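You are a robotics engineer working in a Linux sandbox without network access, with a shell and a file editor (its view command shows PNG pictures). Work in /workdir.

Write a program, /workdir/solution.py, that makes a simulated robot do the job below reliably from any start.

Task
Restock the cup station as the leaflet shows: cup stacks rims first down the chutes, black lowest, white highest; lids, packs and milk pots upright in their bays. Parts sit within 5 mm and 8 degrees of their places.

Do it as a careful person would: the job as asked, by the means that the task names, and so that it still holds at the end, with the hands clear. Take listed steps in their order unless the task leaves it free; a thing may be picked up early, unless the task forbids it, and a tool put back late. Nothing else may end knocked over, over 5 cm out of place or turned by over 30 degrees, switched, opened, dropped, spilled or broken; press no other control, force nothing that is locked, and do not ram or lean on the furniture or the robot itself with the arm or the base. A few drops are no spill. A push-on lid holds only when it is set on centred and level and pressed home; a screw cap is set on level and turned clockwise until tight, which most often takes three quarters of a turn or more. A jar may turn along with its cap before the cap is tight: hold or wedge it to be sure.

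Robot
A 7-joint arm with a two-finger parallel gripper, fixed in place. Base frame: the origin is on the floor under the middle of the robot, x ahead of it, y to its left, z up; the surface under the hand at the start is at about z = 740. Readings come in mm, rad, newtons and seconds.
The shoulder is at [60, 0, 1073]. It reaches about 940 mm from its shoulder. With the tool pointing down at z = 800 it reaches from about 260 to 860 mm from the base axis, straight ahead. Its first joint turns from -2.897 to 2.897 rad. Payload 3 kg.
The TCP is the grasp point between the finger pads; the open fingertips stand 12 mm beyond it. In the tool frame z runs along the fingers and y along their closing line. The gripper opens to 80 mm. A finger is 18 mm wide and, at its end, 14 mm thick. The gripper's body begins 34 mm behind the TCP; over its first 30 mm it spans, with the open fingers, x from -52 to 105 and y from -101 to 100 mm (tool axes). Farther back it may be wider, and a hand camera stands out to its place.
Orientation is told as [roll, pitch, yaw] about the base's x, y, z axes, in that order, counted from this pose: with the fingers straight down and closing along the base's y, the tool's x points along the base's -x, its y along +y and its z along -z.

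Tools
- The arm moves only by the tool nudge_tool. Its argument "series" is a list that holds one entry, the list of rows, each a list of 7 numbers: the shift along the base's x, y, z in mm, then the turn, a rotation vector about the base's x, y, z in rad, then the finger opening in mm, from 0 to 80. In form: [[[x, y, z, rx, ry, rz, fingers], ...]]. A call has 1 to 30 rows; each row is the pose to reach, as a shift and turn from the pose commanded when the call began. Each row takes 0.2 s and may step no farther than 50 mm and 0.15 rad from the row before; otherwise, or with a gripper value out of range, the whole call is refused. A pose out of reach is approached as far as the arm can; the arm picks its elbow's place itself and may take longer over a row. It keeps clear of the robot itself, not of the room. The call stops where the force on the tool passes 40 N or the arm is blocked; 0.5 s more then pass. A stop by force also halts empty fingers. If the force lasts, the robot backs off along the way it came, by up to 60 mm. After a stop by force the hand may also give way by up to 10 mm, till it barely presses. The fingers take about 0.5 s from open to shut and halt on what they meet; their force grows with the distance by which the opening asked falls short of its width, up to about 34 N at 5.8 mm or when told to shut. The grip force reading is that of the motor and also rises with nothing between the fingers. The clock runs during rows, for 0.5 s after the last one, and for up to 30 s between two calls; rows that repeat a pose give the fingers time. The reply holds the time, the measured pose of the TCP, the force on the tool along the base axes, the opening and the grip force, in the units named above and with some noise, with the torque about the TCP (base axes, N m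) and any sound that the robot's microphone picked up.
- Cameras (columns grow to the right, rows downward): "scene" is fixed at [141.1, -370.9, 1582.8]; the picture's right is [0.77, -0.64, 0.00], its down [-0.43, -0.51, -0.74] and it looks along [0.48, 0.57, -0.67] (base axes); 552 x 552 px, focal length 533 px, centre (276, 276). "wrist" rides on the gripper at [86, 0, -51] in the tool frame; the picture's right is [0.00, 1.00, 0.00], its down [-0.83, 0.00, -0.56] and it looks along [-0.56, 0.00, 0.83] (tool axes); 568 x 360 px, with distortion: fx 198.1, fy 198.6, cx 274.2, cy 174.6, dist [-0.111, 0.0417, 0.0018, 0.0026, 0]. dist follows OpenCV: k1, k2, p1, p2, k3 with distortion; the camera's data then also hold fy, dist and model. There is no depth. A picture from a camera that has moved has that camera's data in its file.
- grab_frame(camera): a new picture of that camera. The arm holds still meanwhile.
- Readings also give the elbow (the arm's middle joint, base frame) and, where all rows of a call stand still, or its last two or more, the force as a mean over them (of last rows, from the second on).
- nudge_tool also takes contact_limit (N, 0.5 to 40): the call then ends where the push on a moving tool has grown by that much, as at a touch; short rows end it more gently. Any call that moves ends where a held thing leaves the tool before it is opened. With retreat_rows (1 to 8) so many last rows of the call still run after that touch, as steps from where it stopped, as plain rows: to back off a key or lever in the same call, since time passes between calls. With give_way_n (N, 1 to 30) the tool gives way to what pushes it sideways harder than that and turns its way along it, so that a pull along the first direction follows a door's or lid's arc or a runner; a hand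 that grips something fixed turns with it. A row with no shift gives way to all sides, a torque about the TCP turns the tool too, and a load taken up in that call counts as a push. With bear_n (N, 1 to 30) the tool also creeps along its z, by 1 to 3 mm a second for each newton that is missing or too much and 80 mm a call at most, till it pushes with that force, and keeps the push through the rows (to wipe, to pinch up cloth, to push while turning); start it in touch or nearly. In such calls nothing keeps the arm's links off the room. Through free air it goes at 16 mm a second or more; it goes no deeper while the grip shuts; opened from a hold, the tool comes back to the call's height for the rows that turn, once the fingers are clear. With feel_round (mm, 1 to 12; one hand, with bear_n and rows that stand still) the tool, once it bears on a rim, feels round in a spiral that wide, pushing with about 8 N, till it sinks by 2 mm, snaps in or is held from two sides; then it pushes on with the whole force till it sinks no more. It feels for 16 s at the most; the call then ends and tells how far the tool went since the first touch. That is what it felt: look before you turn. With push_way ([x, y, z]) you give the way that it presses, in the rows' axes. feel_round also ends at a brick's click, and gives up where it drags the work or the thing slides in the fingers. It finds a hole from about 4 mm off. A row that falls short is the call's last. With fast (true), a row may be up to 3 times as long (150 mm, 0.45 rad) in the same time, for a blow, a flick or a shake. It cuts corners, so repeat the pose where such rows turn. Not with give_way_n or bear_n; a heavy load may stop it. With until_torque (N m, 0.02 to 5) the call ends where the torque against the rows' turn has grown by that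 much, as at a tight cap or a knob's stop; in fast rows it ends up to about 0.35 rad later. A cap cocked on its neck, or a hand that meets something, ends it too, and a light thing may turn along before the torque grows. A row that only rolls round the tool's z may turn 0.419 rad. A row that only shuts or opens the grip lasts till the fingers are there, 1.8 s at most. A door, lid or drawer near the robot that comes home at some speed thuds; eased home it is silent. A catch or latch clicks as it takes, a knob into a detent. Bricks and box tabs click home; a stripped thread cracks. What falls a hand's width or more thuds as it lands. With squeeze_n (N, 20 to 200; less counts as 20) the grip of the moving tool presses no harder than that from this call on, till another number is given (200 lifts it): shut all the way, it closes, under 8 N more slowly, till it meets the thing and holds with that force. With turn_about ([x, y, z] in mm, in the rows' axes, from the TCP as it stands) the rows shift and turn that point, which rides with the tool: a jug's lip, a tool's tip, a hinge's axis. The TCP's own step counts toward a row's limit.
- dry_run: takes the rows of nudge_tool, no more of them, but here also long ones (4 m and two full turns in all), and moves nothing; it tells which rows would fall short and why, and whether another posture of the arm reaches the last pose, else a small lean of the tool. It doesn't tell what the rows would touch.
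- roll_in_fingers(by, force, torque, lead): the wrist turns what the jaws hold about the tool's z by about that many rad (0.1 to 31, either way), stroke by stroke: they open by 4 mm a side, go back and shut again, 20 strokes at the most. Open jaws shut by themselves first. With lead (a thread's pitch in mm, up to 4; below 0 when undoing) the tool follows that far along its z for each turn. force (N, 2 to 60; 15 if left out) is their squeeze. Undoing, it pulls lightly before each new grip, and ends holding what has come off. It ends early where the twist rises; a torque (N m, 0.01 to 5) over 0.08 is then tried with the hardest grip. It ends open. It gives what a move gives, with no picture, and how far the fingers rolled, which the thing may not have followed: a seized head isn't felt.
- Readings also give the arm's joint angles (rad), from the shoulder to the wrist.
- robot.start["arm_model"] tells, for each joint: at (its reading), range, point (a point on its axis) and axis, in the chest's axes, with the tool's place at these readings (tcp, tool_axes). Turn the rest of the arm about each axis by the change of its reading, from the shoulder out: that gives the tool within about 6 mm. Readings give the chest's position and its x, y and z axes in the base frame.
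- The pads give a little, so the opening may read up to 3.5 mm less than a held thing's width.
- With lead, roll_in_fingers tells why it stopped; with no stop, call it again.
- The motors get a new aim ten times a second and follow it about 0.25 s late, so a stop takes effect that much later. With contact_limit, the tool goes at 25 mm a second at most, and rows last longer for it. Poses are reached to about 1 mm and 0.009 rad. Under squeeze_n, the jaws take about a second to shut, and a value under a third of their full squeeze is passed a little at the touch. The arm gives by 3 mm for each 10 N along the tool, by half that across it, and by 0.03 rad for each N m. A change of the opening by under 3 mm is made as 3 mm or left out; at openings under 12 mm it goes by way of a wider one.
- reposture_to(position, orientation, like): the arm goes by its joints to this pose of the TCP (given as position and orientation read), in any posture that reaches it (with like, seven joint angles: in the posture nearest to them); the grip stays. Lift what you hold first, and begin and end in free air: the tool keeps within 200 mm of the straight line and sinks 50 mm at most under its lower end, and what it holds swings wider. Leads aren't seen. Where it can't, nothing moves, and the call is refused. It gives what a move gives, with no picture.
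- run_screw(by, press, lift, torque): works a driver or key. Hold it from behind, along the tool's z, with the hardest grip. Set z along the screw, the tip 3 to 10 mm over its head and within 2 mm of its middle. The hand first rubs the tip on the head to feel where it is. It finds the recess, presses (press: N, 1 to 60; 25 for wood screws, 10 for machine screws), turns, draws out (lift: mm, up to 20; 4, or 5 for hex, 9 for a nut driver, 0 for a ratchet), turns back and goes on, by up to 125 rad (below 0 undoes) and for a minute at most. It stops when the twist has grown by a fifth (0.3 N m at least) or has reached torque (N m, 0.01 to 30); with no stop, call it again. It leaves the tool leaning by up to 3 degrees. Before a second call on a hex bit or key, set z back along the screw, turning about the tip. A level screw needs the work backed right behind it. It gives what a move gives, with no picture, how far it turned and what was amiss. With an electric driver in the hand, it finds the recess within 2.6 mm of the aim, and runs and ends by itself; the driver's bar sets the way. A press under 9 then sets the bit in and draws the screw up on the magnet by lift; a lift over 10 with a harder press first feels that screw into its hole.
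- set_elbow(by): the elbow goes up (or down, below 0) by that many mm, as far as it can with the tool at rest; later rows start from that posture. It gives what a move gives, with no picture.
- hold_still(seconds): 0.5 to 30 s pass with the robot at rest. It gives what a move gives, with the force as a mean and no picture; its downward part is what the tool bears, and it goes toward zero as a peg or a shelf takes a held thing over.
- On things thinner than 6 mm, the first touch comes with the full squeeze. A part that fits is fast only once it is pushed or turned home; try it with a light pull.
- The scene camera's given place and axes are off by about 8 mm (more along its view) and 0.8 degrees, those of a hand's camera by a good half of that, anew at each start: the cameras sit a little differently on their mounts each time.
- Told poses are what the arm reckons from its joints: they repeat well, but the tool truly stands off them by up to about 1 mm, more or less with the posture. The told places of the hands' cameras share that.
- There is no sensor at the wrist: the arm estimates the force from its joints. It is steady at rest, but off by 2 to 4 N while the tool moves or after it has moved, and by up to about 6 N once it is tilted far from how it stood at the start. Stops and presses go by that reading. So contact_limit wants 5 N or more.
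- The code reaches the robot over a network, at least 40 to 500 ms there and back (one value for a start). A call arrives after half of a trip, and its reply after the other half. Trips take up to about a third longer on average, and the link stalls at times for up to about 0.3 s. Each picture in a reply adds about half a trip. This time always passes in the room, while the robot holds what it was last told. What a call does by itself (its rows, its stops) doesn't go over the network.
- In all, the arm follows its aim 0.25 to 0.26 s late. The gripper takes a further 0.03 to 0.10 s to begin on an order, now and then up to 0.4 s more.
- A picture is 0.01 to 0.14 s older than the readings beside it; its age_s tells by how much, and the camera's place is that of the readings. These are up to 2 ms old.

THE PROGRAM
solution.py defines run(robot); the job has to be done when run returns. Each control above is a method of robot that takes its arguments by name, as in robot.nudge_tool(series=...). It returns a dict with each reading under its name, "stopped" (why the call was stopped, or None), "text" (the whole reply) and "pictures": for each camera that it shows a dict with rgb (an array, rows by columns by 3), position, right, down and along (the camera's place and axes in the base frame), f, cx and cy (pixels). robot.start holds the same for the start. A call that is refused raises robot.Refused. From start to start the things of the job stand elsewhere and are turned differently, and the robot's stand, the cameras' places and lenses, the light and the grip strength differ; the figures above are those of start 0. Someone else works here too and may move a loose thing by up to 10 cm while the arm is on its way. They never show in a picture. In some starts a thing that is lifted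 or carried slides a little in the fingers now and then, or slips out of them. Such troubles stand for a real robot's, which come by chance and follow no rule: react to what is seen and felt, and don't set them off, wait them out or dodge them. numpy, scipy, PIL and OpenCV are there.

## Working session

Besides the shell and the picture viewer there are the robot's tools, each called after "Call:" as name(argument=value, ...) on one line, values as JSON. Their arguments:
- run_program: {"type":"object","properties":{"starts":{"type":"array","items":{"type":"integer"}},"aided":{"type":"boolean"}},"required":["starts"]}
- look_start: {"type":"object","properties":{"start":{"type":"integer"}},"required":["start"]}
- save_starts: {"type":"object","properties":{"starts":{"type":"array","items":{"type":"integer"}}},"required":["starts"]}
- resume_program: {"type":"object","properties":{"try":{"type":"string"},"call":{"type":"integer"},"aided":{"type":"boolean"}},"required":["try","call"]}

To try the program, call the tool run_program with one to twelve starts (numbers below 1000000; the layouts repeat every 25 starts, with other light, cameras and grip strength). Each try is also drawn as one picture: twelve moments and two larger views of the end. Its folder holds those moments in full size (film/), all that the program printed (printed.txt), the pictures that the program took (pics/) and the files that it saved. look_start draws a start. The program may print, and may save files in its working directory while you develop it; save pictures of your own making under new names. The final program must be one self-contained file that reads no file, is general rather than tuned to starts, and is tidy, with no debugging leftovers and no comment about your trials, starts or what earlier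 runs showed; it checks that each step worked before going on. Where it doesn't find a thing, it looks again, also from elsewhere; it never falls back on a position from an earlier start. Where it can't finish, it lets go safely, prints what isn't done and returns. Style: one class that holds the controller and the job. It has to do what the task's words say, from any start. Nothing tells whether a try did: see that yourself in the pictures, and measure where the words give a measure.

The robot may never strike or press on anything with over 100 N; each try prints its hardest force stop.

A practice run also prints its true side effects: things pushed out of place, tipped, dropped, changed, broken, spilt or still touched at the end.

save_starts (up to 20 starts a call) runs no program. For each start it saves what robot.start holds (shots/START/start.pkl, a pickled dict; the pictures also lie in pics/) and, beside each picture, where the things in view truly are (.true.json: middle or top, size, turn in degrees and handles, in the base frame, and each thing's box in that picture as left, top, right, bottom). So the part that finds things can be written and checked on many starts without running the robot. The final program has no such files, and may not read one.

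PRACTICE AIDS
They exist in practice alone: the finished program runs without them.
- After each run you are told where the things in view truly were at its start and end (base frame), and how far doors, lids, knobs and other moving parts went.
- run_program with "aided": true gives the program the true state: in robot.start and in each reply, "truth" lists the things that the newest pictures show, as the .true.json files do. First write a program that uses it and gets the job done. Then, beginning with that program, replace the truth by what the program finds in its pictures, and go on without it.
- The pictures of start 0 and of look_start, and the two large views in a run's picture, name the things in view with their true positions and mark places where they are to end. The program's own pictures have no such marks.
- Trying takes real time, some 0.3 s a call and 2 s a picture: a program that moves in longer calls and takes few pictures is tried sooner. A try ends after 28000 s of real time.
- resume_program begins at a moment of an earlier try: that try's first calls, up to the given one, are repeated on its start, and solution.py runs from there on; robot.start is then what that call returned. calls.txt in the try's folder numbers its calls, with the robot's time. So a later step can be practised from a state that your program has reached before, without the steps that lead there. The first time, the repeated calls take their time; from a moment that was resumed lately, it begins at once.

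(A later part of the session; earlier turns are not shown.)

```bash
cd /workdir && ls && wc -l src/*.py && cat build.sh && cat src/a_head.py src/b_model.py
```

```text
base.py
build.sh
cal.pkl
cal5.npy
cal6.npy
col.py
core.py
dev1.py
ex1.py
ex2.py
ex3.py
ex4.py
exlib.py
g0.py
kin.py
m1.py
mont.py
o1.py
o10.py
o11.py
o12.py
o2.py
o3.py
o4.py
o5.py
o6.py
o7.py
o8.py
o9.py
off.py
pics
runs
shots
solution.py
src
start0
t1.py
t2.py
t3.py
t4.py
t5.py
t6.py
t7.py
t8.py
tl.py
v
  162 src/a_head.py
  112 src/b_model.py
  168 src/c_cam.py
  110 src/d_arm.py
  103 src/e_path.py
  104 src/f_station.py
  154 src/g_parts.py
  913 total
#!/bin/bash
# usage: build.sh [dev files...]
cd /workdir; cat src/[a-y]_*.py > core.py
if [ $# -gt 0 ]; then cat core.py "$@" > solution.py; fi
"""Restocks the cup station as its leaflet shows.

The hand camera finds the station and the parts. Each part is then picked and
put in its place along paths that are checked against a model of the table,
and each step is verified by a picture or by the readings of the gripper.

Lengths are in mm and poses are 4 x 4 matrices. The station's frame lies on the
table under its middle, with x to the right, y to the back and z up; a part's
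frame lies in the middle of its foot.
"""
from itertools import product
from types import SimpleNamespace as Record

import cv2
import numpy as np
from numpy.linalg import inv, norm
from scipy.ndimage import gaussian_filter1d, map_coordinates
from scipy.optimize import least_squares
from scipy.spatial import ConvexHull
from scipy.spatial.transform import Rotation

X, Y, Z = np.eye(3)
DEG = np.pi / 180


def pose(shift=(0, 0, 0), turn=(0, 0, 0)):
    """Poses from shifts and rotation vectors."""
    shift, turn = np.broadcast_arrays(np.asarray(shift, float), np.asarray(turn, float))
    result = np.zeros(shift.shape[:-1] + (4, 4))
    rotation = Rotation.from_rotvec(np.array(turn).reshape(-1, 3))
    result[..., :3, :3] = rotation.as_matrix().reshape(shift.shape + (3,))
    result[..., :3, 3] = shift
    result[..., 3, 3] = 1
    return result


def spin(axis, degrees):
    """Poses that turn about an axis."""
    return pose(turn=np.multiply.outer(np.multiply(degrees, DEG), axis))


def carry(frames, points):
    """Points of a frame, or of several frames, in the parent's axes."""
    points = np.asarray(points, float)
    return points @ frames[..., :3, :3].swapaxes(-1, -2) + frames[..., None, :3, 3]


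def difference(start, end):
    """The shift and the rotation vector that lead from one pose to another."""
    turn = Rotation.from_matrix(end[..., :3, :3] @ start[..., :3, :3].swapaxes(-1, -2))
    return end[..., :3, 3] - start[..., :3, 3], turn.as_rotvec()


def unit(vectors):
    return vectors / (norm(vectors, axis=-1, keepdims=True) + 1e-12)


def lattice(xs, ys, zs):
    return np.array(list(product(xs, ys, zs)), float)


def ring(radius, z, count=16):
    angles = np.arange(count) * 2 * np.pi / count
    return np.c_[radius * np.cos(angles), radius * np.sin(angles), np.full(count, z)]


def bounded(corners, planes):
    return Record(corners=corners, planes=planes, low=corners.min(0), high=corners.max(0))


def solid(*corners):
    """The convex solid round some points; bevel planes make distances true at its edges."""
    corners = np.vstack(corners)
    bevels = unit(np.delete(lattice(*[(-1, 0, 1)] * 3), 13, axis=0))
    normals = np.unique(np.vstack([ConvexHull(corners).equations[:, :3], bevels]).round(6), axis=0)
    return bounded(corners, np.c_[normals, -(corners @ normals.T).max(0)])


def block(xs, ys, zs):
    return solid(lattice(xs, ys, zs))


def moved(frame, solids):
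    back = inv(frame)
    return [bounded(carry(frame, s.corners), s.planes @ back) for s in solids]


def skin(solids, step):
    """Points that cover the surface of some solids."""
    points = []
    for s in solids:
        for a, b, c in s.corners[ConvexHull(s.corners).simplices]:
            n = int(max(norm(b - a), norm(c - a), norm(c - b)) / step * 2) + 1
            u, v = np.mgrid[:n + 1, :n + 1].reshape(2, -1, 1) / n
            points.append((a + u * (b - a) + v * (c - a))[(u + v)[:, 0] < 1.001])
    points = np.vstack([s.corners for s in solids] + points)
    return points[np.unique((points / step).round(), axis=0, return_index=True)[1]]


def clearance(points, solids, limit):
    """For each set of points, how far it stays from the solids, up to a limit."""
    least = np.full(len(points), float(limit))
    low, high = points.min(1), points.max(1)
    for s in solids:
        floor, top = s.low - limit, s.high + limit
        sets = np.flatnonzero(((high > floor) & (low < top)).all(1) & (least > -5))
        near = points[sets]
        rows, columns = np.nonzero(((near > floor) & (near < top)).all(2))
        gaps = (near[rows, columns] @ s.planes[:, :3].T + s.planes[:, 3]).max(1, initial=-1e9)
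        np.minimum.at(least, sets[rows], gaps)
    return least


def hidden(eye, points, solids):
    """Which of the points a solid hides from the eye."""
    result = np.zeros(len(points), bool)
    low, high = np.vstack([points, eye]).min(0), np.vstack([points, eye]).max(0)
    for s in solids:
        if (s.low > high).any() or (s.high < low).any():
            continue
        start = s.planes @ np.r_[eye, 1]
        rate = (points - eye) @ s.planes[:, :3].T + 1e-9
        cross = -start / rate
        enter = np.where(rate < 0, cross, 0).max(1)
        leave = np.where(rate > 0, cross, 1).min(1)
        result |= enter < np.minimum(leave, 0.985)
    return result


def sample(image, pixels):
    """The values of a picture between its pixels."""
    if image.ndim == 3:
        return np.stack([sample(image[..., k], pixels) for k in range(image.shape[2])], -1)
    return map_coordinates(image, [pixels[..., 1], pixels[..., 0]], order=1, mode="nearest")


def edge(corners, contrast=0, step=4.0, closed=True):
    """Samples along a line that has its inside on the left, as seen by the camera.

    Each row holds a point, the line's direction and the contrast: 1 where the
    inside is the lighter, -1 where it is the darker and 0 where it may be either.
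    """
    corners = np.asarray(corners, float)
    if closed:
        corners = np.vstack([corners, corners[:1]])
    legs = np.diff(corners, axis=0)
    ends = np.cumsum(norm(legs, axis=1))
    count = max(2, int(ends[-1] / step))
    along = (np.arange(count) + 0.5) * ends[-1] / count
    leg = np.searchsorted(ends, along)
    way = unit(legs[leg])
    return np.c_[corners[leg + 1] - way * (ends[leg] - along)[:, None], way, np.full(count, contrast)]


def silhouette(corners, eye, contrast=0, step=4.0):
    """The outline of a convex body as seen from a point."""
    ahead = unit(corners.mean(0) - eye)
    right = unit(np.cross(ahead, (0.1, 0.2, 1)))
    rays = corners - eye
    flat = rays @ np.array([right, np.cross(right, ahead)]).T / np.maximum(rays @ ahead, 1)[:, None]
    return edge(corners[ConvexHull(flat).vertices], contrast, step)


TABLE = 740.0
SAFE_HEIGHT = 240
LIKENESS = 0.3
DOWN = spin(Y, 180)

# The hand, in the tool's frame.
CAMERA = np.array([86.0, 0, -51])
FINGER = [block((-9, 9), (0, 14), (-7, 12)),
          solid(lattice((-9, 9), (0, 14), [-7]), lattice((-10.5, 10.5), (8, 26), (-24, -35)))]
PALM = [solid(lattice((-18, 18), (-94, 94), [-35]), lattice((-21, 21), (-101, 101), [-46]),
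              lattice((-27, 27), (-103, 101), [-75]), lattice((-32, 32), (-104, 94), [-120])),
        block((-52, -26), (-16, 16), (-82, -46)),
        solid(lattice((78, 98), (-15, 15), [-44]), lattice((68, 106), (-15, 15), [-60]),
              lattice((50, 102), (-15, 15), [-80]), lattice((28, 50), (-6, 6), [-100])),
        block((-44, 44), (-50, 88), (-165, -110))]
FINGER_POINTS = skin(FINGER, 5)
PALM_POINTS = np.vstack([skin(PALM[:3], 9), skin(PALM[3:], 18)])

# The station.
TOWER_FACES = (-206.2, -141.4, 141.4, 206.2)
TOWER_SIDE = ((-102.4, 8), (-102.2, 81), (-92.4, 89), (-41.8, 98.7), (-35.3, 106),
              (-53.8, 128.6), (-44.5, 137), (4.7, 146), (13, 154.3),
              (-6.4, 176.4), (3.4, 185), (52.2, 193.6), (108.8, 147.7), (108.7, 8))
TIERS = (TOWER_SIDE[:4] + ((108.7, 99), (108.7, 8)),
         TOWER_SIDE[5:8] + ((108.8, 147.7), (108.7, 50), (12, 50)),
         TOWER_SIDE[9:13] + ((60, 100),))
TOWERS = [solid([(x, y, z) for x in faces for y, z in tier])
          for faces in (TOWER_FACES[:2], TOWER_FACES[2:]) for tier in TIERS]
PLATE_TOP = 20.2
PLATE = block((-105, 105), (-108.3, -62.5), (0, PLATE_TOP))
PACK_BAYS = block((-105.5, 105.5), (10.5, 63), (0, 76.5))
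LID_BAYS = ([block((x - 1.2, x + 1.2), (-60, 11), (0, 36.5)) for x in (-104, -34.6, 34.6, 104)]
            + [block((-105, 105), (-60, -57.5), (0, 36.5))])
FOOT = block((-208.8, 208.8), (-112, 109), (0, 7.4))
STATION = TOWERS + [PACK_BAYS, PLATE, FOOT] + LID_BAYS
WELL_RADIUS = 17.1
WELLS = lattice((-74.85, -24.95, 24.95, 74.85), [-85.9], [PLATE_TOP])


# The shelf with the leaflet, from the middle of its front edge, and the walls round the table.
SHELF_BOARD = block((-226, 226), (0, 190), (88.5, 103.5))
LEAFLET = np.array([(-210, 21, 104), (210, 21, 104), (210, 168, 362), (-210, 168, 362)], float)
SHELF = [SHELF_BOARD, solid(LEAFLET, LEAFLET * (1, 0, 1) + 190 * Y)]
SHELF += [block((x - 8, x + 8), (8, 190), (0, 89)) for x in (-200, 200)]
WALLS = [block((-900, 900), (300, 600), (0, 1200)),
         block((-1000, -690), (-300, 600), (0, 1200)), block((690, 1000), (-300, 600), (0, 1200))]

# Paints: ranges of lightness and of warmth (red less blue), both against the table's colour.
BLACK = (0, 0.24, -0.45, 0.3)
BROWN = (0.18, 0.55, 0.4, 0.85)
WHITE = (0.5, 3, -0.17, 0.15)
GREY = (0.28, 1.2, -0.17, 0.22)
WOOD = (0.28, 1.0, 0.17, 0.58)
YELLOW = (0.15, 0.8, 0.6, 2)
GOLD = (0, 0.55, 0.3, 2)
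NAVY = (0, 0.55, -3, -0.35)
BLUE = (0.35, 3, -2, -0.2)


def turned(*profile):
    """A round solid from pairs of radius and height."""
    return solid(*(ring(radius, z, 36) for radius, z in profile))


def facing(points, normals):
    """A patch of surface: rows of a point and its normal."""
    return np.c_[points, unit(np.broadcast_to(normals, points.shape))]


def band(radius, *heights):
    points = np.vstack([ring(radius, z) for z in heights])
    return facing(points, points * (1, 1, 0) / radius + 0.1 * Z)


CUP = Record(name="cup stack", height=135.5, width=44, disc=(19.1, 135.5),
             solids=[solid(ring(28.6, 0), ring(28.6, 70), ring(19.5, 135.5))],
             bodies=[turned((28, 0), (28, 68)), turned((26.2, 69), (19.1, 135.5))],
             marks=[ring(19.1, 135.5, 36)])
LID = Record(name="lid stack", height=45.5, width=61, disc=(25.5, 45),
             solids=[solid(ring(31, 0), ring(31, 39), ring(25.5, 45.5))],
             bodies=[turned((30.5, 0), (30.5, 38)), turned((26, 39), (25, 45.5))],
             marks=[ring(25, 45.5, 36)])
POT = Record(name="pot", height=26, width=38, disc=(16.3, 25.9),
             solids=[solid(ring(14, 0), ring(19.4, 22), ring(19.4, 26))],
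             bodies=[turned((13, 0), (16.6, 24)), turned((19, 24.5), (19, 26))],
             marks=[ring(16.3, 26, 36)])
BOX = block((-14.5, 14.5), (-22, 22), (0, 58))
FILLING = block((-11.5, 11.5), (-18.5, 18.5), (58, 99))
PACK = Record(name="pack", height=99, width=37, disc=None, solids=[BOX, FILLING],
              bodies=[BOX, FILLING], marks=[BOX.corners[[1, 5, 7, 3]]])
BOX_SIDES = np.vstack([facing(lattice([14.5 * side], (-14, 0, 14), (12, 26, 40)), side * X) for side in (-1, 1)]
                      + [facing(lattice((-8, 0, 8), [22 * side], (8, 16, 24)), side * Y) for side in (-1, 1)])
FILLING_CORE = facing(lattice((-5, 5), (-9, 0, 9), (68, 80)), 0 * Z)
LID_FACES = np.vstack([facing(ring(19, 45.5), Z), band(30.5, 20)])


def sort(name, kind, count, patches, ragged=False):
    """A sort of part; the outline of a ragged filling tells nothing."""
    return Record(name=f"{name} {kind.name}", kind=kind, count=count, patches=patches,
                  outlined=kind.bodies[:1] if ragged else kind.bodies)


CUPS = [sort(name, CUP, 2, [(band(23, 90, 105, 120), paint), (facing(ring(9, 135), Z), WHITE)])
        for name, paint in (("black", BLACK), ("brown", BROWN), ("white", WHITE))]
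PACKS = [sort("stirrer", PACK, 2, [(BOX_SIDES, GREY), (FILLING_CORE, WOOD)]),
         sort("sugar", PACK, 2, [(BOX_SIDES, YELLOW), (FILLING_CORE, GOLD)], ragged=True),
         sort("coffee", PACK, 2, [(BOX_SIDES, NAVY), (FILLING_CORE, NAVY)], ragged=True)]
LIDS = [sort("black", LID, 2, [(LID_FACES, BLACK)]), sort("white", LID, 1, [(LID_FACES, WHITE)])]
MILK = sort("milk", POT, 4, [(facing(ring(13, 26), Z), BLUE)])
SORTS = CUPS + PACKS + LIDS + [MILK]
```

```bash
cd /workdir && cat src/c_cam.py src/d_arm.py src/e_path.py
```

```text
class Setback(Exception):
    """A step did not work out."""


class Restocker:
    """The controller and the job."""

    def __init__(self, robot):
        self.robot = robot
        self.reading = robot.start
        self.opening = 80.0
        self.mount = np.eye(4)
        self.station = None
        self.shelf = []
        self.parts = []
        self.held = None
        self.learn_arm(robot.start)

    # ----- pictures -----

    def view(self, picture, on_hand=True):
        """A picture with its camera and a mask of what the hand leaves free."""
        told = pose(picture["position"])
        axes = np.array([picture[name] for name in ("right", "down", "along")], float).T
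        told[:3, :3] = Rotation.from_matrix(axes).as_matrix()
        rgb = np.asarray(picture["rgb"], np.float32)
        view = Record(rgb=rgb, grey=rgb.mean(2), told=told, on_hand=on_hand, tool=self.tool(),
                      focus=np.array([picture["f"], picture.get("fy", picture["f"])]),
                      centre=np.array([picture["cx"], picture["cy"]]),
                      lens=picture.get("dist", [0] * 5), tones=None,
                      free=np.ones(rgb.shape[:2], np.uint8))
        smooth = cv2.GaussianBlur(rgb, (0, 0), 0.9)
        view.smooth, view.slopes = smooth, np.stack(np.gradient(smooth, axis=(1, 0)), -1)
        view.grain = max(1.5, 2 * float(np.median(norm(view.slopes, axis=(2, 3)))))
        if on_hand:
            palm = block((-18, 21), (-101, 101), (-46, -35))
            for s in moved(view.tool, self.fingers(self.reading["grip_width"]) + [palm]):
                outline = cv2.convexHull(self.project(view, skin([s], 25)).astype(np.int32))
                cv2.fillConvexPoly(view.free, outline, 0)
        view.free = cv2.erode(view.free, np.ones((9, 9) if on_hand else (3, 3)), borderValue=0)
        return view

    def look(self):
        return self.view(self.robot.grab_frame(camera="wrist")["pictures"]["wrist"])

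    def eye(self, view):
        """The camera's pose, with the measured error of its mount taken out."""
        return view.told @ self.mount if view.on_hand else view.told

    def project(self, view, points):
        eye = self.eye(view)
        local = (points - eye[:3, 3]) @ eye[:3, :3]
        x, y = np.moveaxis(np.clip(local[..., :2] / np.maximum(local[..., 2:], 1e-3), -4, 4), -1, 0)
        k1, k2, p1, p2, k3 = view.lens
        r = x * x + y * y
        gain = 1 + r * (k1 + r * (k2 + r * k3))
        bent = np.stack([x * gain + 2 * p1 * x * y + p2 * (r + 2 * x * x),
                         y * gain + 2 * p2 * x * y + p1 * (r + 2 * y * y)], -1)
        return bent * view.focus + view.centre

    def flatten(self, view, image, points):
        """The picture as it falls on a grid of points, and where it is valid."""
        pixels = self.project(view, points).astype(np.float32)
        return (cv2.remap(image, pixels, None, cv2.INTER_LINEAR, borderMode=cv2.BORDER_REPLICATE),
                cv2.remap(view.free, pixels, None, cv2.INTER_NEAREST) > 0)

    @staticmethod
    def floor_grid(frame, xs, ys, z):
        """A level grid of points in a frame, with y along the rows."""
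        return carry(frame, np.stack(np.broadcast_arrays(xs[None], ys[:, None], z), -1))

    @staticmethod
    def fingers(opening):
        return [s for side in (0, 180)
                for s in moved(spin(Z, side) @ pose(Y * opening / 2), FINGER)]

    # ----- matching models to pictures -----

    def cast(self, view, frames, edges):
        """Where edge samples fall in a picture, and the direction toward their inside."""
        pixels = self.project(view, carry(frames, edges[:, :3]))
        way = unit(self.project(view, carry(frames, edges[:, :3] + 0.3 * edges[:, 3:6])) - pixels)
        return pixels, way[..., ::-1] * (1, -1)

    @staticmethod
    def pick_pixels(image, pixels):
        columns = np.clip(pixels[..., 0] + 0.5, 0, image.shape[1] - 1).astype(int)
        rows = np.clip(pixels[..., 1] + 0.5, 0, image.shape[0] - 1).astype(int)
        return image[rows, columns]

    def in_sight(self, view, points, solids):
        seen = self.pick_pixels(view.free, self.project(view, points)) > 0
        return seen & ~hidden(self.eye(view)[:3, 3], points, solids)

    def agreement(self, view, frames, edges):
        """For each pose of a model, how well each of its samples lies on an edge, up to 1."""
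        pixels, inward = self.cast(view, frames, edges)
        slopes = self.pick_pixels(view.slopes, pixels)
        across = np.einsum("...cd,...d->...c", slopes, inward)
        power = (slopes ** 2).sum((-1, -2))
        fit = (across ** 2).sum(-1) / (power + 1e-9)
        score = (2 * fit - 1) * power / (power + view.grain ** 2)
        score = np.where(across.sum(-1) * edges[:, 6] < 0, np.minimum(score, 0), score)
        return np.maximum(score, -0.2) * self.pick_pixels(view.free, pixels)

    def seek(self, views, model, frame, trials):
        """Of some poses near a frame, the one at which a model's edges fit best, with its score."""
        total, count = np.zeros(len(trials)), 0
        for view in views:
            edges = model(view, frame)
            count += len(edges)
            for first in range(0, len(trials) if len(edges) else 0, 1000):
                batch = slice(first, first + 1000)
                total[batch] += self.agreement(view, trials[batch], edges).sum(1)
        return total.max() / max(count, 20), trials[total.argmax()]

    def trace(self, view, frame, edges, reach):
        """The nearest edges in a picture: their pixels, normals and trust."""
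        pixels, inward = self.cast(view, frame, edges)
        steps = np.arange(-reach - 0.5, reach + 0.51, 0.25)
        line = pixels[:, None] + steps[:, None] * inward[:, None]
        side = 0.8 * inward[:, None, ::-1] * (1, -1)
        profile = sum(sample(view.rgb, line + k * side) for k in (-1, 0, 1)) / 3
        slope = gaussian_filter1d(profile[:, 4:] - profile[:, :-4], 1.2, axis=1, mode="nearest")
        strength = norm(slope, axis=2) * (slope.sum(2) * edges[:, 6:] >= 0)
        peak = np.zeros(strength.shape, bool)
        peak[:, 1:-1] = (strength[:, 1:-1] > strength[:, :-2]) & (strength[:, 1:-1] >= strength[:, 2:])
        liking = peak * strength * np.exp(-(steps[2:-2] / reach) ** 2)
        best = np.clip(liking.argmax(1), 1, strength.shape[1] - 2)
        before, at, after = (strength[np.arange(len(best)), best + k] for k in (-1, 0, 1))
        offset = steps[best + 2] + 0.125 * (before - after) / np.minimum(before - 2 * at + after, -1e-6)
        trust = peak.any(1) * np.clip(at / (3 * view.grain) - 0.4, 0, 1)
        return pixels + (offset * (trust > 0))[:, None] * inward, inward, trust

    def fit(self, views, model, place, slack, reaches=(4, 2.5, 1.5, 1.5)):
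        """The numbers that lay a model's edges on those in the pictures.

        place(numbers) gives the model's pose, model(view, pose) its edges in sight, and
        slack how far each number may be expected to lie from zero.
        """
        slack = np.asarray(slack, float)
        numbers = np.zeros(len(slack))
        for reach in reaches:
            frame = place(numbers)
            matches = []
            for view in views:
                edges = model(view, frame)
                if len(edges):
                    matches.append((view, edges[:, :3], *self.trace(view, frame, edges, reach)))

            def misses(values):
                trial = place(values)
                gaps = [((self.project(view, carry(trial, points)) - pixels) * normals).sum(1)
                        for view, points, pixels, normals, _ in matches]
                return np.concatenate([*gaps, values / slack])

            trust = np.concatenate([*(match[4] for match in matches), np.ones(len(slack))])
            for _ in range(5):
                miss = misses(numbers)
                rates = np.transpose([misses(numbers + step) - miss for step in np.diag(slack * 0.01)])
                weights = trust / (1 + (miss / (0.25 * reach)) ** 2)
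                weights[-len(slack):] = 1
                normal = rates.T * weights
                numbers = numbers - np.linalg.solve(normal @ rates, normal @ miss) * slack * 0.01
        miss = misses(numbers)[:-len(slack)]
        return numbers, float((trust[:-len(slack)] * (np.abs(miss) < 0.8)).sum() / max(len(miss), 1))

    # ----- the arm -----

    def tool(self):
        """The measured pose of the tool."""
        turn = Rotation.from_euler("xyz", self.reading["orientation"]).as_rotvec()
        return pose(self.reading["position"], turn) @ DOWN

    def joints(self):
        return np.array(self.reading["joint angles"], float)

    def learn_arm(self, start):
        model = start["arm_model"]
        chest = pose(start["chest position"])
        chest[:3, :3] = np.array(start["chest axes"]).T
        tool = pose(model["tcp"], Rotation.from_matrix(np.array(model["tool_axes"]).T).as_rotvec())
        low, high = np.array(model["range"], float).T
        self.arm = Record(rest=np.array(model["at"]), low=low, high=high, tool=chest @ tool,
                          points=carry(chest, model["point"]),
                          axes=unit(np.array(model["axis"]) @ chest[:3, :3].T))
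        self.shoulder = self.arm.points[1]

    def forward(self, joints):
        """The tool's poses and each joint's place and axis, for rows of joint angles."""
        arm = self.arm
        frame = np.tile(np.eye(4), (len(joints), 1, 1))
        points, axes = [], []
        for point, axis, angles in zip(arm.points, arm.axes, (joints - arm.rest).T):
            points.append(frame[:, :3, :3] @ point + frame[:, :3, 3])
            axes.append(frame[:, :3, :3] @ axis)
            cross = np.cross(np.eye(3), axis)
            angles = angles[:, None, None]
            turn = np.eye(3) + np.sin(angles) * cross + (1 - np.cos(angles)) * (cross @ cross)
            frame[:, :3, :3] = frame[:, :3, :3] @ turn
            frame[:, :3, 3] = points[-1] - frame[:, :3, :3] @ point
        return frame @ arm.tool, np.stack(points, 1), np.stack(axes, 1)

    def inverse(self, tools, joints=None):
        """Joint angles for tool poses, elbow up or near given angles, and which are reached."""
        low, high = self.arm.low + 0.08, self.arm.high - 0.08
        rounds = 14
        if joints is None:
            rounds = 36
            wrist = tools[:, :3, 3] - 200 * tools[:, :3, 2] - self.shoulder
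            joints = np.tile([0, 0.3, 0, 1.9, 0, 0.9, 0], (len(tools), 1))
            joints[:, 0] = np.arctan2(wrist[:, 1], wrist[:, 0])
            rest = inv(self.forward(joints)[0]) @ tools
            roll = np.arctan2(rest[:, 1, 0] - rest[:, 0, 1], rest[:, 0, 0] + rest[:, 1, 1])
            least = (low[6] + high[6]) / 2 - np.pi
            joints[:, 6] = (roll - least) % (2 * np.pi) + least
        joints = np.clip(np.broadcast_to(joints, (len(tools), 7)), low, high)
        for left in range(rounds, 0, -1):
            reached, points, axes = self.forward(joints)
            shift, turn = difference(reached, tools)
            error = np.c_[shift / 300, turn]
            levers = np.cross(axes, reached[:, None, :3, 3] - points) / 300
            jacobian = np.concatenate([levers, axes], 2).swapaxes(1, 2)
            ease = np.clip(np.minimum(joints - low, high - joints) / 0.25, 0.02, 1)
            weighted = jacobian * (ease * [1, 1, 0.3, 1, 1, 1, 1])[:, None]
            wish = np.zeros_like(joints)
            if left > 14:
                wish += (np.maximum(low + 0.3 - joints, 0) - np.maximum(joints - high + 0.3, 0)) / 2
                wish[:, 2] -= 0.2 * joints[:, 2]
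            wanted = error[..., None] - jacobian @ wish[..., None]
            pull = np.linalg.solve(weighted @ jacobian.swapaxes(1, 2) + 1e-3 * np.eye(6), wanted)
            step = wish + (weighted.swapaxes(1, 2) @ pull)[..., 0]
            step /= np.maximum(1, 2 * np.abs(step).max(1, keepdims=True))
            joints = np.clip(joints + step, low, high)
        return joints, norm(error, axis=1) < 0.003

    def send(self, rows, **options):
        rows = [[float(value) for value in row] + [float(self.opening)] for row in rows]
        self.reading = self.robot.nudge_tool(series=[rows], **options)

    def glide(self, goal, touch=None):
        """Moves the tool straight to a pose, till a touch if asked; tells whether it arrived."""
        shift, turn = difference(self.tool(), goal)
        stride = 5 if touch else 22 if self.held else 30
        count = int(np.clip(max(norm(shift) / stride, norm(turn) / 0.08), 0, 28)) + 2
        shares = np.arange(1, count + 1) / count
        if not touch:
            shares = (shares + (1 - np.cos(np.pi * shares)) / 2) / 2
        self.send(np.outer(shares, np.r_[shift, turn]), **({"contact_limit": touch} if touch else {}))
        return not self.reading["stopped"] and norm(difference(self.tool(), goal)[0]) < 3

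    def settle(self, goal):
        """Takes out what is left between the measured pose and the goal."""
        for _ in range(4):
            shift, turn = difference(self.tool(), goal)
            if norm(shift) < 0.35 and norm(turn) < 0.003:
                break
            self.glide(goal)

    def grip(self, opening):
        """Opens the fingers, or shuts them gently; returns the gap between them."""
        self.opening = opening
        self.send(np.zeros((2, 6)), squeeze_n=20)
        return self.reading["grip_width"]

    def swing(self, joints):
        """Moves by the joints, in legs short enough to keep to the checked way."""
        start = self.joints()
        legs = int(np.max(np.abs(joints - start) / [1.0, 0.8, 0.8, 1.2, 1.2, 1.2, 3.0])) + 1
        for via in np.linspace(start, joints, legs + 1)[1:]:
            tool = self.forward(via[None])[0][0]
            angles = Rotation.from_matrix((tool @ DOWN)[:3, :3]).as_euler("xyz")
            self.reading = self.robot.reposture_to(
                position=tool[:3, 3].tolist(), orientation=angles.tolist(), like=via.tolist())
            if self.reading["stopped"]:
                raise Setback("the arm was stopped: " + str(self.reading["stopped"]))

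    # ----- free paths -----

    def obstacles(self, without=None):
        """All solids in the robot's frame; till the parts are found, a slab stands for them."""
        level = TABLE if self.parts else TABLE + CUP.height
        column = ring(115, 0) + self.shoulder * (1, 1, 0)
        solids = [block((-2000, 2000), (-2000, 2000), (0, level)),
                  solid(column, column + Z * (self.shoulder[2] + 110))]
        return solids + moved(self.station, STATION) + self.shelf + self.part_solids(without)

    def part_solids(self, without=None):
        return [s for part in self.parts if part is not without
                for s in moved(part.pose, part.kind.solids)]

    @staticmethod
    def hand_points(opening):
        finger = FINGER_POINTS + Y * opening / 2
        return np.vstack([PALM_POINTS, finger, finger * (1, -1, 1)])

    def moving_points(self):
        """The hand and its load as they are now, in the tool's frame."""
        points = self.hand_points(self.reading["grip_width"])
        if self.held:
            points = np.vstack([points, carry(self.held.hold, skin(self.held.kind.solids, 10))])
        return points

    def arm_room(self, joints, solids):
        """How far the forearm and the wrist stay from the solids."""
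        _, points, _ = self.forward(joints)
        links = np.concatenate([np.linspace(points[:, 3], points[:, 5], 7, axis=1), points[:, 6:]], 1)
        return clearance(links, solids[:1] + solids[2:], 100) - 65

    def aloft(self, tool, points):
        """Poses over a pose that are clear of all on the table, ever nearer to the robot."""
        rise = max(0, TABLE + SAFE_HEIGHT - carry(tool, points)[:, 2].min())
        inward = unit((self.shoulder - tool[:3, 3]) * (1, 1, 0))
        return pose(Z * rise + np.outer((0, 50, 100, 160, 220, -60), inward)) @ tool

    def travel(self, goal):
        """Takes the arm to some joint angles by the shortest way that is clear."""
        start, points, solids = self.joints(), self.moving_points(), self.obstacles()

        def room(joints):
            tools = self.forward(joints)[0]
            return np.minimum(clearance(carry(tools, points), solids, 30), self.arm_room(joints, solids))

        def raised(joints):
            tools = pose(Z * 70) @ self.aloft(self.forward(joints[None])[0][0], points)[[0, 2, 4]]
            angles, reached = self.inverse(tools, joints)
            return list(angles[reached])

        def routes():
            yield []
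            ups, downs = raised(start), raised(goal)
            yield from ([via] for via in ups + downs)
            yield from (list(pair) for pair in product(ups, downs))
            for first, last in product(ups[:1] or [start], downs[:1] or [goal]):
                folded = [[q[0], -0.3, 0, 1.9, 0, 1.5, q[6]] for q in (start, goal)]
                yield [first, *np.array(folded), last]

        needed = min(20, room(np.array([start, goal])).min() - 2)
        for route in routes():
            stops = [start, *route, goal]
            way = np.vstack([np.linspace(a, b, int(np.abs(b - a).max() / 0.05) + 2)
                             for a, b in zip(stops, stops[1:])])
            if room(way).min() >= needed:
                for joints in stops[1:]:
                    self.swing(joints)
                return
        raise Setback("no free way for the arm")

    def vantage(self, point, distance, side, tilt=20):
        """Joint angles that aim the camera at a point, or None.

        The camera stands to the given side of the hand, in degrees from the station's
        front. Where that is out of reach or too near to something, the view leans.
        """
        sight = spin(Y, -20)[:3, 2]
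        outward = unit((point - self.shoulder) * (1, 1, 0))
        leans, sides = np.array(list(product((0, 12, -12, 24, 36, 48), (0, 25, -25)))).T
        upright = pose(turn=difference(np.eye(4), self.station)[1]) @ spin(Z, 90 + side + sides)
        tools = (pose(point) @ spin(np.cross(outward, Z), leans) @ upright @ spin(Y, tilt) @ DOWN
                 @ pose(-distance * sight - CAMERA))
        joints, reached = self.inverse(tools)
        solids = self.obstacles()
        room = clearance(carry(tools, self.moving_points()), solids, 40)
        good = np.flatnonzero(reached & (room > 25) & (self.arm_room(joints, solids) > 25)
                              & (self.strain(joints) < 1))
        return joints[good[0]] if len(good) else None

    def strain(self, joints):
        """How near the joints are to their limits: 0 when far, over 1 when too near."""
        spare = np.minimum(joints - self.arm.low, self.arm.high - joints).min(-1)
        return np.clip((0.4 - spare) / 0.28, 0, None)

    def look_at(self, point, distance, side, tilt=20):
        """A list with a picture of a point of the station's frame; empty if none can be had."""
        joints = self.vantage(carry(self.station, [point])[0], distance, side, tilt)
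        if joints is None:
            return []
        self.travel(joints)
        return [self.look()]
```

```bash
cd /workdir && cat src/f_station.py src/g_parts.py
```

```text
    # ----- finding the station -----

    def guess_station(self, views):
        """The likeliest poses of the dark station on the light table, best first."""
        step = 8
        xs, ys = np.arange(-200, 1200, step), np.arange(-1100, 1100, step)
        both = (-185, -175, -165, 165, 175, 185)
        layers = ((0, 0.7, lattice(range(-220, 221, 10), (-135, -125), [0])),
                  (0, 0.3, lattice((-235, 235), range(-120, 0, 10), [0])),
                  (PLATE_TOP, 0.7, lattice(range(-95, 96, 10), (-95, -85, -75), [0])),
                  (PLATE_TOP, -0.4, lattice(range(-95, 96, 10), (-45, -25, -5), [0])),
                  (PLATE_TOP, -0.4, lattice((-135, -125, 125, 135), range(-95, 0, 10), [0])),
                  (70, -0.3, lattice(range(-95, 96, 10), (20, 35, 50), [0])),
                  (70, -0.4, lattice(both, range(-90, 100, 15), [0])),
                  (150, -0.2, lattice(both, range(0, 100, 15), [0])))
        maps = {z: 0 for z, _, _ in layers}
        for view, z in product(views, maps):
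            light = np.minimum(view.grey / np.percentile(view.grey, 90), 0.7) - 0.4
            light, valid = self.flatten(view, light, self.floor_grid(pose(Z * TABLE), xs, ys, z))
            maps[z] = maps[z] + cv2.GaussianBlur(light * valid, (0, 0), 0.7) / len(views)
        found = []
        for yaw in range(0, 360, 4):
            score = 0
            for z, weight, points in layers:
                kernel = np.zeros((71, 71), np.float32)
                cells = (carry(spin(Z, yaw), points) / step).round().astype(int) + 35
                np.add.at(kernel, (cells[:, 1], cells[:, 0]), weight / len(points))
                score += cv2.filter2D(maps[z], -1, kernel, borderType=cv2.BORDER_CONSTANT)
            facing = (xs * np.sin(yaw * DEG) - ys[:, None] * np.cos(yaw * DEG)) < -200
            _, best, _, (column, row) = cv2.minMaxLoc(score * facing)
            found.append((best, pose((xs[column], ys[row], TABLE)) @ spin(Z, yaw)))
        return sorted(found, key=lambda entry: -entry[0])

    def station_edges(self, view, frame):
        """The edges of the milk plate and its wells, the foot and the towers that are in sight."""
        eye = carry(inv(frame), [self.eye(view)[:3, 3]])[0]
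        rims = np.vstack([edge(ring(WELL_RADIUS, 0, 48)[::-1] + well, 1) for well in WELLS])
        level = np.vstack([rims, edge(PLATE.corners[[1, 5, 7, 3]], 1)])
        facing = (np.cross(level[:, 3:6], Z) * unit(eye - level[:, :3])).sum(1)
        foot = silhouette(FOOT.corners, eye, -1, 8)
        edges = np.vstack([level[np.r_[facing[:len(rims)] > -0.1, facing[len(rims):] < 0]],
                           foot[~hidden(eye, foot[:, :3], [PLATE])]])
        edges = edges[~hidden(eye, edges[:, :3], TOWERS + [PACK_BAYS] + LID_BAYS)]
        for x, side in zip(TOWER_FACES, (-X, X, -X, X)):
            line = edge([(x, y, z) for y, z in TOWER_SIDE], -1, 6, closed=False)
            rim, toward = np.cross(X, line[:, 3:6]), eye - line[:, :3]
            line[:, 3:6] *= np.sign((np.cross(line[:, 3:6], toward) * (rim + side)).sum(1))[:, None]
            grazed = (toward @ side > 0) != ((toward * rim).sum(1) > 0)
            backed = hidden(eye, eye + 4 * (2.5 * (rim + side) - toward), TOWERS + [PACK_BAYS])
            edges = np.vstack([edges, line[grazed & ~backed]])
        return edges[self.in_sight(view, carry(frame, edges[:, :3]), self.part_solids())]

    def seek_station(self, view, span, degrees):
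        """The pose near the one believed at which the station's edges fit a picture best."""
        shifts = np.arange(-span, span + 1, 2.5)
        turns = spin(Z, np.arange(-degrees, degrees + 0.1, 1.25))
        steps = (pose(lattice(shifts, shifts, [0]))[:, None] @ turns).reshape(-1, 4, 4)
        return self.seek([view], lambda *seen: self.station_edges(*seen)[::3], self.station,
                         self.station @ steps)

    def calibrate(self, views):
        """Finds the station's pose and the error of the camera's mount together."""
        slack = np.array([4, 4, 4, 0.012, 0.012, 0.012, 10, 10, 0.05])
        marks = np.vstack([WELLS, lattice((-170, 170), [-60], [100])])
        start = self.station

        def place(numbers):
            self.mount = pose(numbers[:3], numbers[3:6])
            self.station = start @ pose((*numbers[6:8], 0), Z * numbers[8])
            return self.station

        def misses(numbers):
            points = carry(place(numbers), marks)
            return np.concatenate([*((self.project(view, points) - seen).ravel()
                                     for view, seen in sightings), numbers / slack])

        rough = np.zeros(9)
        for span in (25, 10):
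            sightings = [(view, self.project(view, carry(self.seek_station(view, span, 1.25)[1], marks)))
                         for view in views]
            rough = least_squares(misses, rough, loss="cauchy", f_scale=2, x_scale=slack).x
            place(rough)
        fine, quality = self.fit(views, self.station_edges, lambda numbers: place(rough + numbers), slack)
        place(rough + fine)
        return quality

    def find_shelf(self, views):
        """Places the shelf by its own and the leaflet's edges; tells how well they fit."""
        towers = moved(self.station, TOWERS)

        def model(view, frame):
            eye = carry(inv(frame), [self.eye(view)[:3, 3]])[0]
            board = silhouette(SHELF_BOARD.corners, eye, 0, 12)
            edges = np.vstack([board[~hidden(eye, board[:, :3], SHELF[1:2])], edge(LEAFLET, 1, 12)])
            return edges[self.in_sight(view, carry(frame, edges[:, :3]), towers)]

        frame = self.station @ pose(Y * 175)
        for xs, ys, yaws in (([0], range(-60, 91, 3), range(-12, 13)), (range(-120, 121, 3), [0], [0]),
                             (range(-4, 5, 2), range(-4, 5, 2), np.arange(-1, 1.1, 0.5))):
            steps = (pose(lattice(xs, ys, [0]))[:, None] @ spin(Z, yaws)).reshape(-1, 4, 4)
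            score, frame = self.seek(views, model, frame, frame @ steps)
        self.shelf = moved(frame, SHELF + WALLS)
        return score

    # ----- finding the parts -----

    def furniture(self):
        return moved(self.station, TOWERS + [PACK_BAYS, PLATE] + LID_BAYS) + self.shelf

    def tones(self, view):
        """Lightness and warmth of each pixel, against the table's colour in that picture."""
        if view.tones is None:
            spots = carry(self.station, lattice(range(-600, 601, 30), range(-220, 400, 30), [0]))
            spots = spots[self.in_sight(view, spots, self.furniture() + moved(self.station, [FOOT]))]
            if len(spots) > 15:
                white = np.median(sample(view.smooth, self.project(view, spots)), 0)
            else:
                white = np.percentile(view.smooth, 85, axis=(0, 1))
            colour = view.smooth / np.maximum(white, 30).astype(np.float32)
            light = colour.mean(2)
            view.tones = np.dstack([light, (colour[..., 0] - colour[..., 2]) / (light + 0.03)])
        return view.tones

    @staticmethod
    def painted(tones, paint):
        return ((tones > paint[::2]) & (tones < paint[1::2])).all(-1)

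    def outline(self, part):
        """The edge model of a part among the other things."""
        others = self.furniture() + self.part_solids(part) if part is not self.held else []

        def model(view, frame):
            eye = carry(inv(frame), [self.eye(view)[:3, 3]])[0]
            step = max(1.5, norm(eye - Z * part.kind.height / 2) / 70)
            lines = [(silhouette(body.corners, eye, 0, step), body) for body in part.sort.outlined]
            lines += [(edge(mark, 0, step), None) for mark in part.kind.marks if eye[2] > mark[0, 2] + 5]
            edges = np.vstack([
                line[~hidden(eye, line[:, :3], [body for body in part.kind.bodies if body is not own])]
                for line, own in lines])
            return edges[self.in_sight(view, carry(frame, edges[:, :3]), others)]

        return model

    def colour_match(self, part, views):
        """The share of a part's surface that shows the paints of its sort."""
        others = self.furniture() + self.part_solids(part)
        shares = []
        for patch, paint in part.sort.patches:
            points, normals = carry(part.pose, patch[:, :3]), patch[:, 3:] @ part.pose[:3, :3].T
            hits = []
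            for view in views:
                slant = (unit(self.eye(view)[:3, 3] - points) * normals).sum(1)
                seen = points[((slant > 0.25) | (slant == 0)) & self.in_sight(view, points, others)]
                hits += list(self.painted(self.pick_pixels(self.tones(view), self.project(view, seen)), paint))
            if len(hits) > 4:
                shares.append(np.mean(hits))
        return min(shares, default=0)

    def best_views(self, part, views, count=4):
        """The pictures that show most of a part from nearest."""
        model = self.outline(part)
        middle = carry(part.pose, [Z * part.kind.height / 2])
        near = [view for view in views if self.in_sight(view, middle, [])[0]]
        sizes = [len(model(view, part.pose)) for view in near]
        return [near[k] for k in np.argsort(sizes)[::-1][:count] if sizes[k] > 12]

    def likeness(self, part, views):
        """How well a part's edges and colours fit the pictures, up to 1."""
        edges = self.seek(views, self.outline(part), part.pose, part.pose[None])[0]
        return edges * min(1, 0.2 + self.colour_match(part, views))

    def refine(self, part, views, reaches=(3, 2, 1.5)):
        """Shifts and turns a part on the table till it fits the pictures."""
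        start = part.pose

        def place(numbers):
            frame = pose(turn=Z * numbers[2]) @ start
            frame[:3, 3] = start[:3, 3] + (*numbers[:2], 0)
            return frame

        slack = (5, 5, 1e-6 if part.kind.disc and start[2, 2] ** 2 > 0.9 else 0.15)
        part.pose = place(self.fit(views, self.outline(part), place, slack, reaches)[0])

    def hints(self, kind, views):
        """Places where a part of some kind may stand, by its round top or its filling's colour."""
        xs, ys = np.arange(-640, 640, 2.0), np.arange(-330, 420, 2.0)
        radius, z = kind.disc or (0, 75)
        grid = self.floor_grid(self.station, xs, ys, z)
        offsets = np.arange(-16, 17) * 2.0
        spokes = offsets + 1j * offsets[:, None]
        kernel = np.exp(-((np.abs(spokes) - radius) / 1.8) ** 2)
        kernel = kernel / kernel.sum() * np.exp(2j * np.angle(spokes))
        total, weights = 0, 0.4
        for view in views:
            eye = self.eye(view)[:3, 3]
            if kind.disc:
                flat, valid = self.flatten(view, view.smooth, grid)
                down, across = np.gradient(flat, axis=(0, 1))
                power = (across ** 2 + down ** 2).sum(2) + (view.grain / 1.5) ** 2
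                score = (cv2.filter2D((across ** 2 - down ** 2).sum(2) / power, -1, kernel.real)
                         + cv2.filter2D((2 * across * down).sum(2) / power, -1, kernel.imag))
            else:
                filled = sum(self.painted(self.tones(view), paint) for paint in (WOOD, GOLD, NAVY)) > 0
                flat, valid = self.flatten(view, filled.astype(np.float32), grid)
                score = cv2.GaussianBlur(flat, (0, 0), 5) - 0.5 * cv2.GaussianBlur(flat, (0, 0), 16)
            coarse = grid[2::5, 2::5]
            free = ~hidden(eye, coarse.reshape(-1, 3), self.furniture()).reshape(coarse.shape[:2])
            steep = free * unit(eye - coarse)[..., 2].clip(0) ** 3
            weight = cv2.erode(cv2.resize(steep, valid.shape[::-1]) * valid, np.ones((9, 9)))
            total, weights = total + weight * score, weights + weight
        score = cv2.GaussianBlur(total / weights, (0, 0), 0.8)
        peaks = (score == cv2.dilate(score, np.ones((21, 21)))) & (score > 0.13)
        return (grid[peaks] - z * Z)[np.argsort(-score[peaks])]

    def room_for(self, part):
        """Whether a part could be where it is believed to be, for the other things there."""
        points = carry(part.pose, skin(part.kind.solids, 20))[None]
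        return clearance(points, moved(self.station, STATION) + self.shelf + self.part_solids(part), 1)[0] > -4.5

    def examine(self, sorts, spot, views):
        """The best account of an upright part of one of some like sorts near a spot."""
        part = Record(kind=sorts[0].kind, sort=sorts[0], pose=pose(spot), slot=None, score=0)
        views = self.best_views(part, views)
        if not views:
            return part
        matches = []
        for part.sort in sorts:
            matches.append(self.colour_match(part, views))
        part.sort = sorts[np.argmax(matches)]
        if max(matches) < 0.2:
            return part
        if not part.kind.disc:
            model, shifts = self.outline(part), pose(lattice(range(-8, 9, 2), range(-8, 9, 2), [0]))
            frames = part.pose @ spin(Z, range(0, 180, 10))
            part.pose = max((self.seek(views, model, frame, shifts @ frame) for frame in frames),
                            key=lambda entry: entry[0])[1]
        self.refine(part, views)
        part.score = self.likeness(part, views) * self.room_for(part)
        return part

    def missing(self, sort):
        return sort.count - sum(part.sort is sort for part in self.parts)

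    def find_parts(self, views):
        """Adds the parts that the pictures show and that are still missing."""
        for kind in (CUP, PACK, LID, POT):
            sorts = [sort for sort in SORTS if sort.kind is kind]
            wanted = sum(self.missing(sort) for sort in sorts)
            if not wanted:
                continue
            solids = moved(self.station, [FOOT]) + self.part_solids()
            spots = [spot for spot in self.hints(kind, views)
                     if clearance(spot[None, None] + 3 * Z, solids, 10)[0] > 8]
            found = [self.examine(sorts, spot, views) for spot in spots[:wanted + 6]]
            for part in sorted(found, key=lambda part: -part.score):
                if part.score > LIKENESS and self.missing(part.sort) and self.room_for(part):
                    self.parts.append(part)
```

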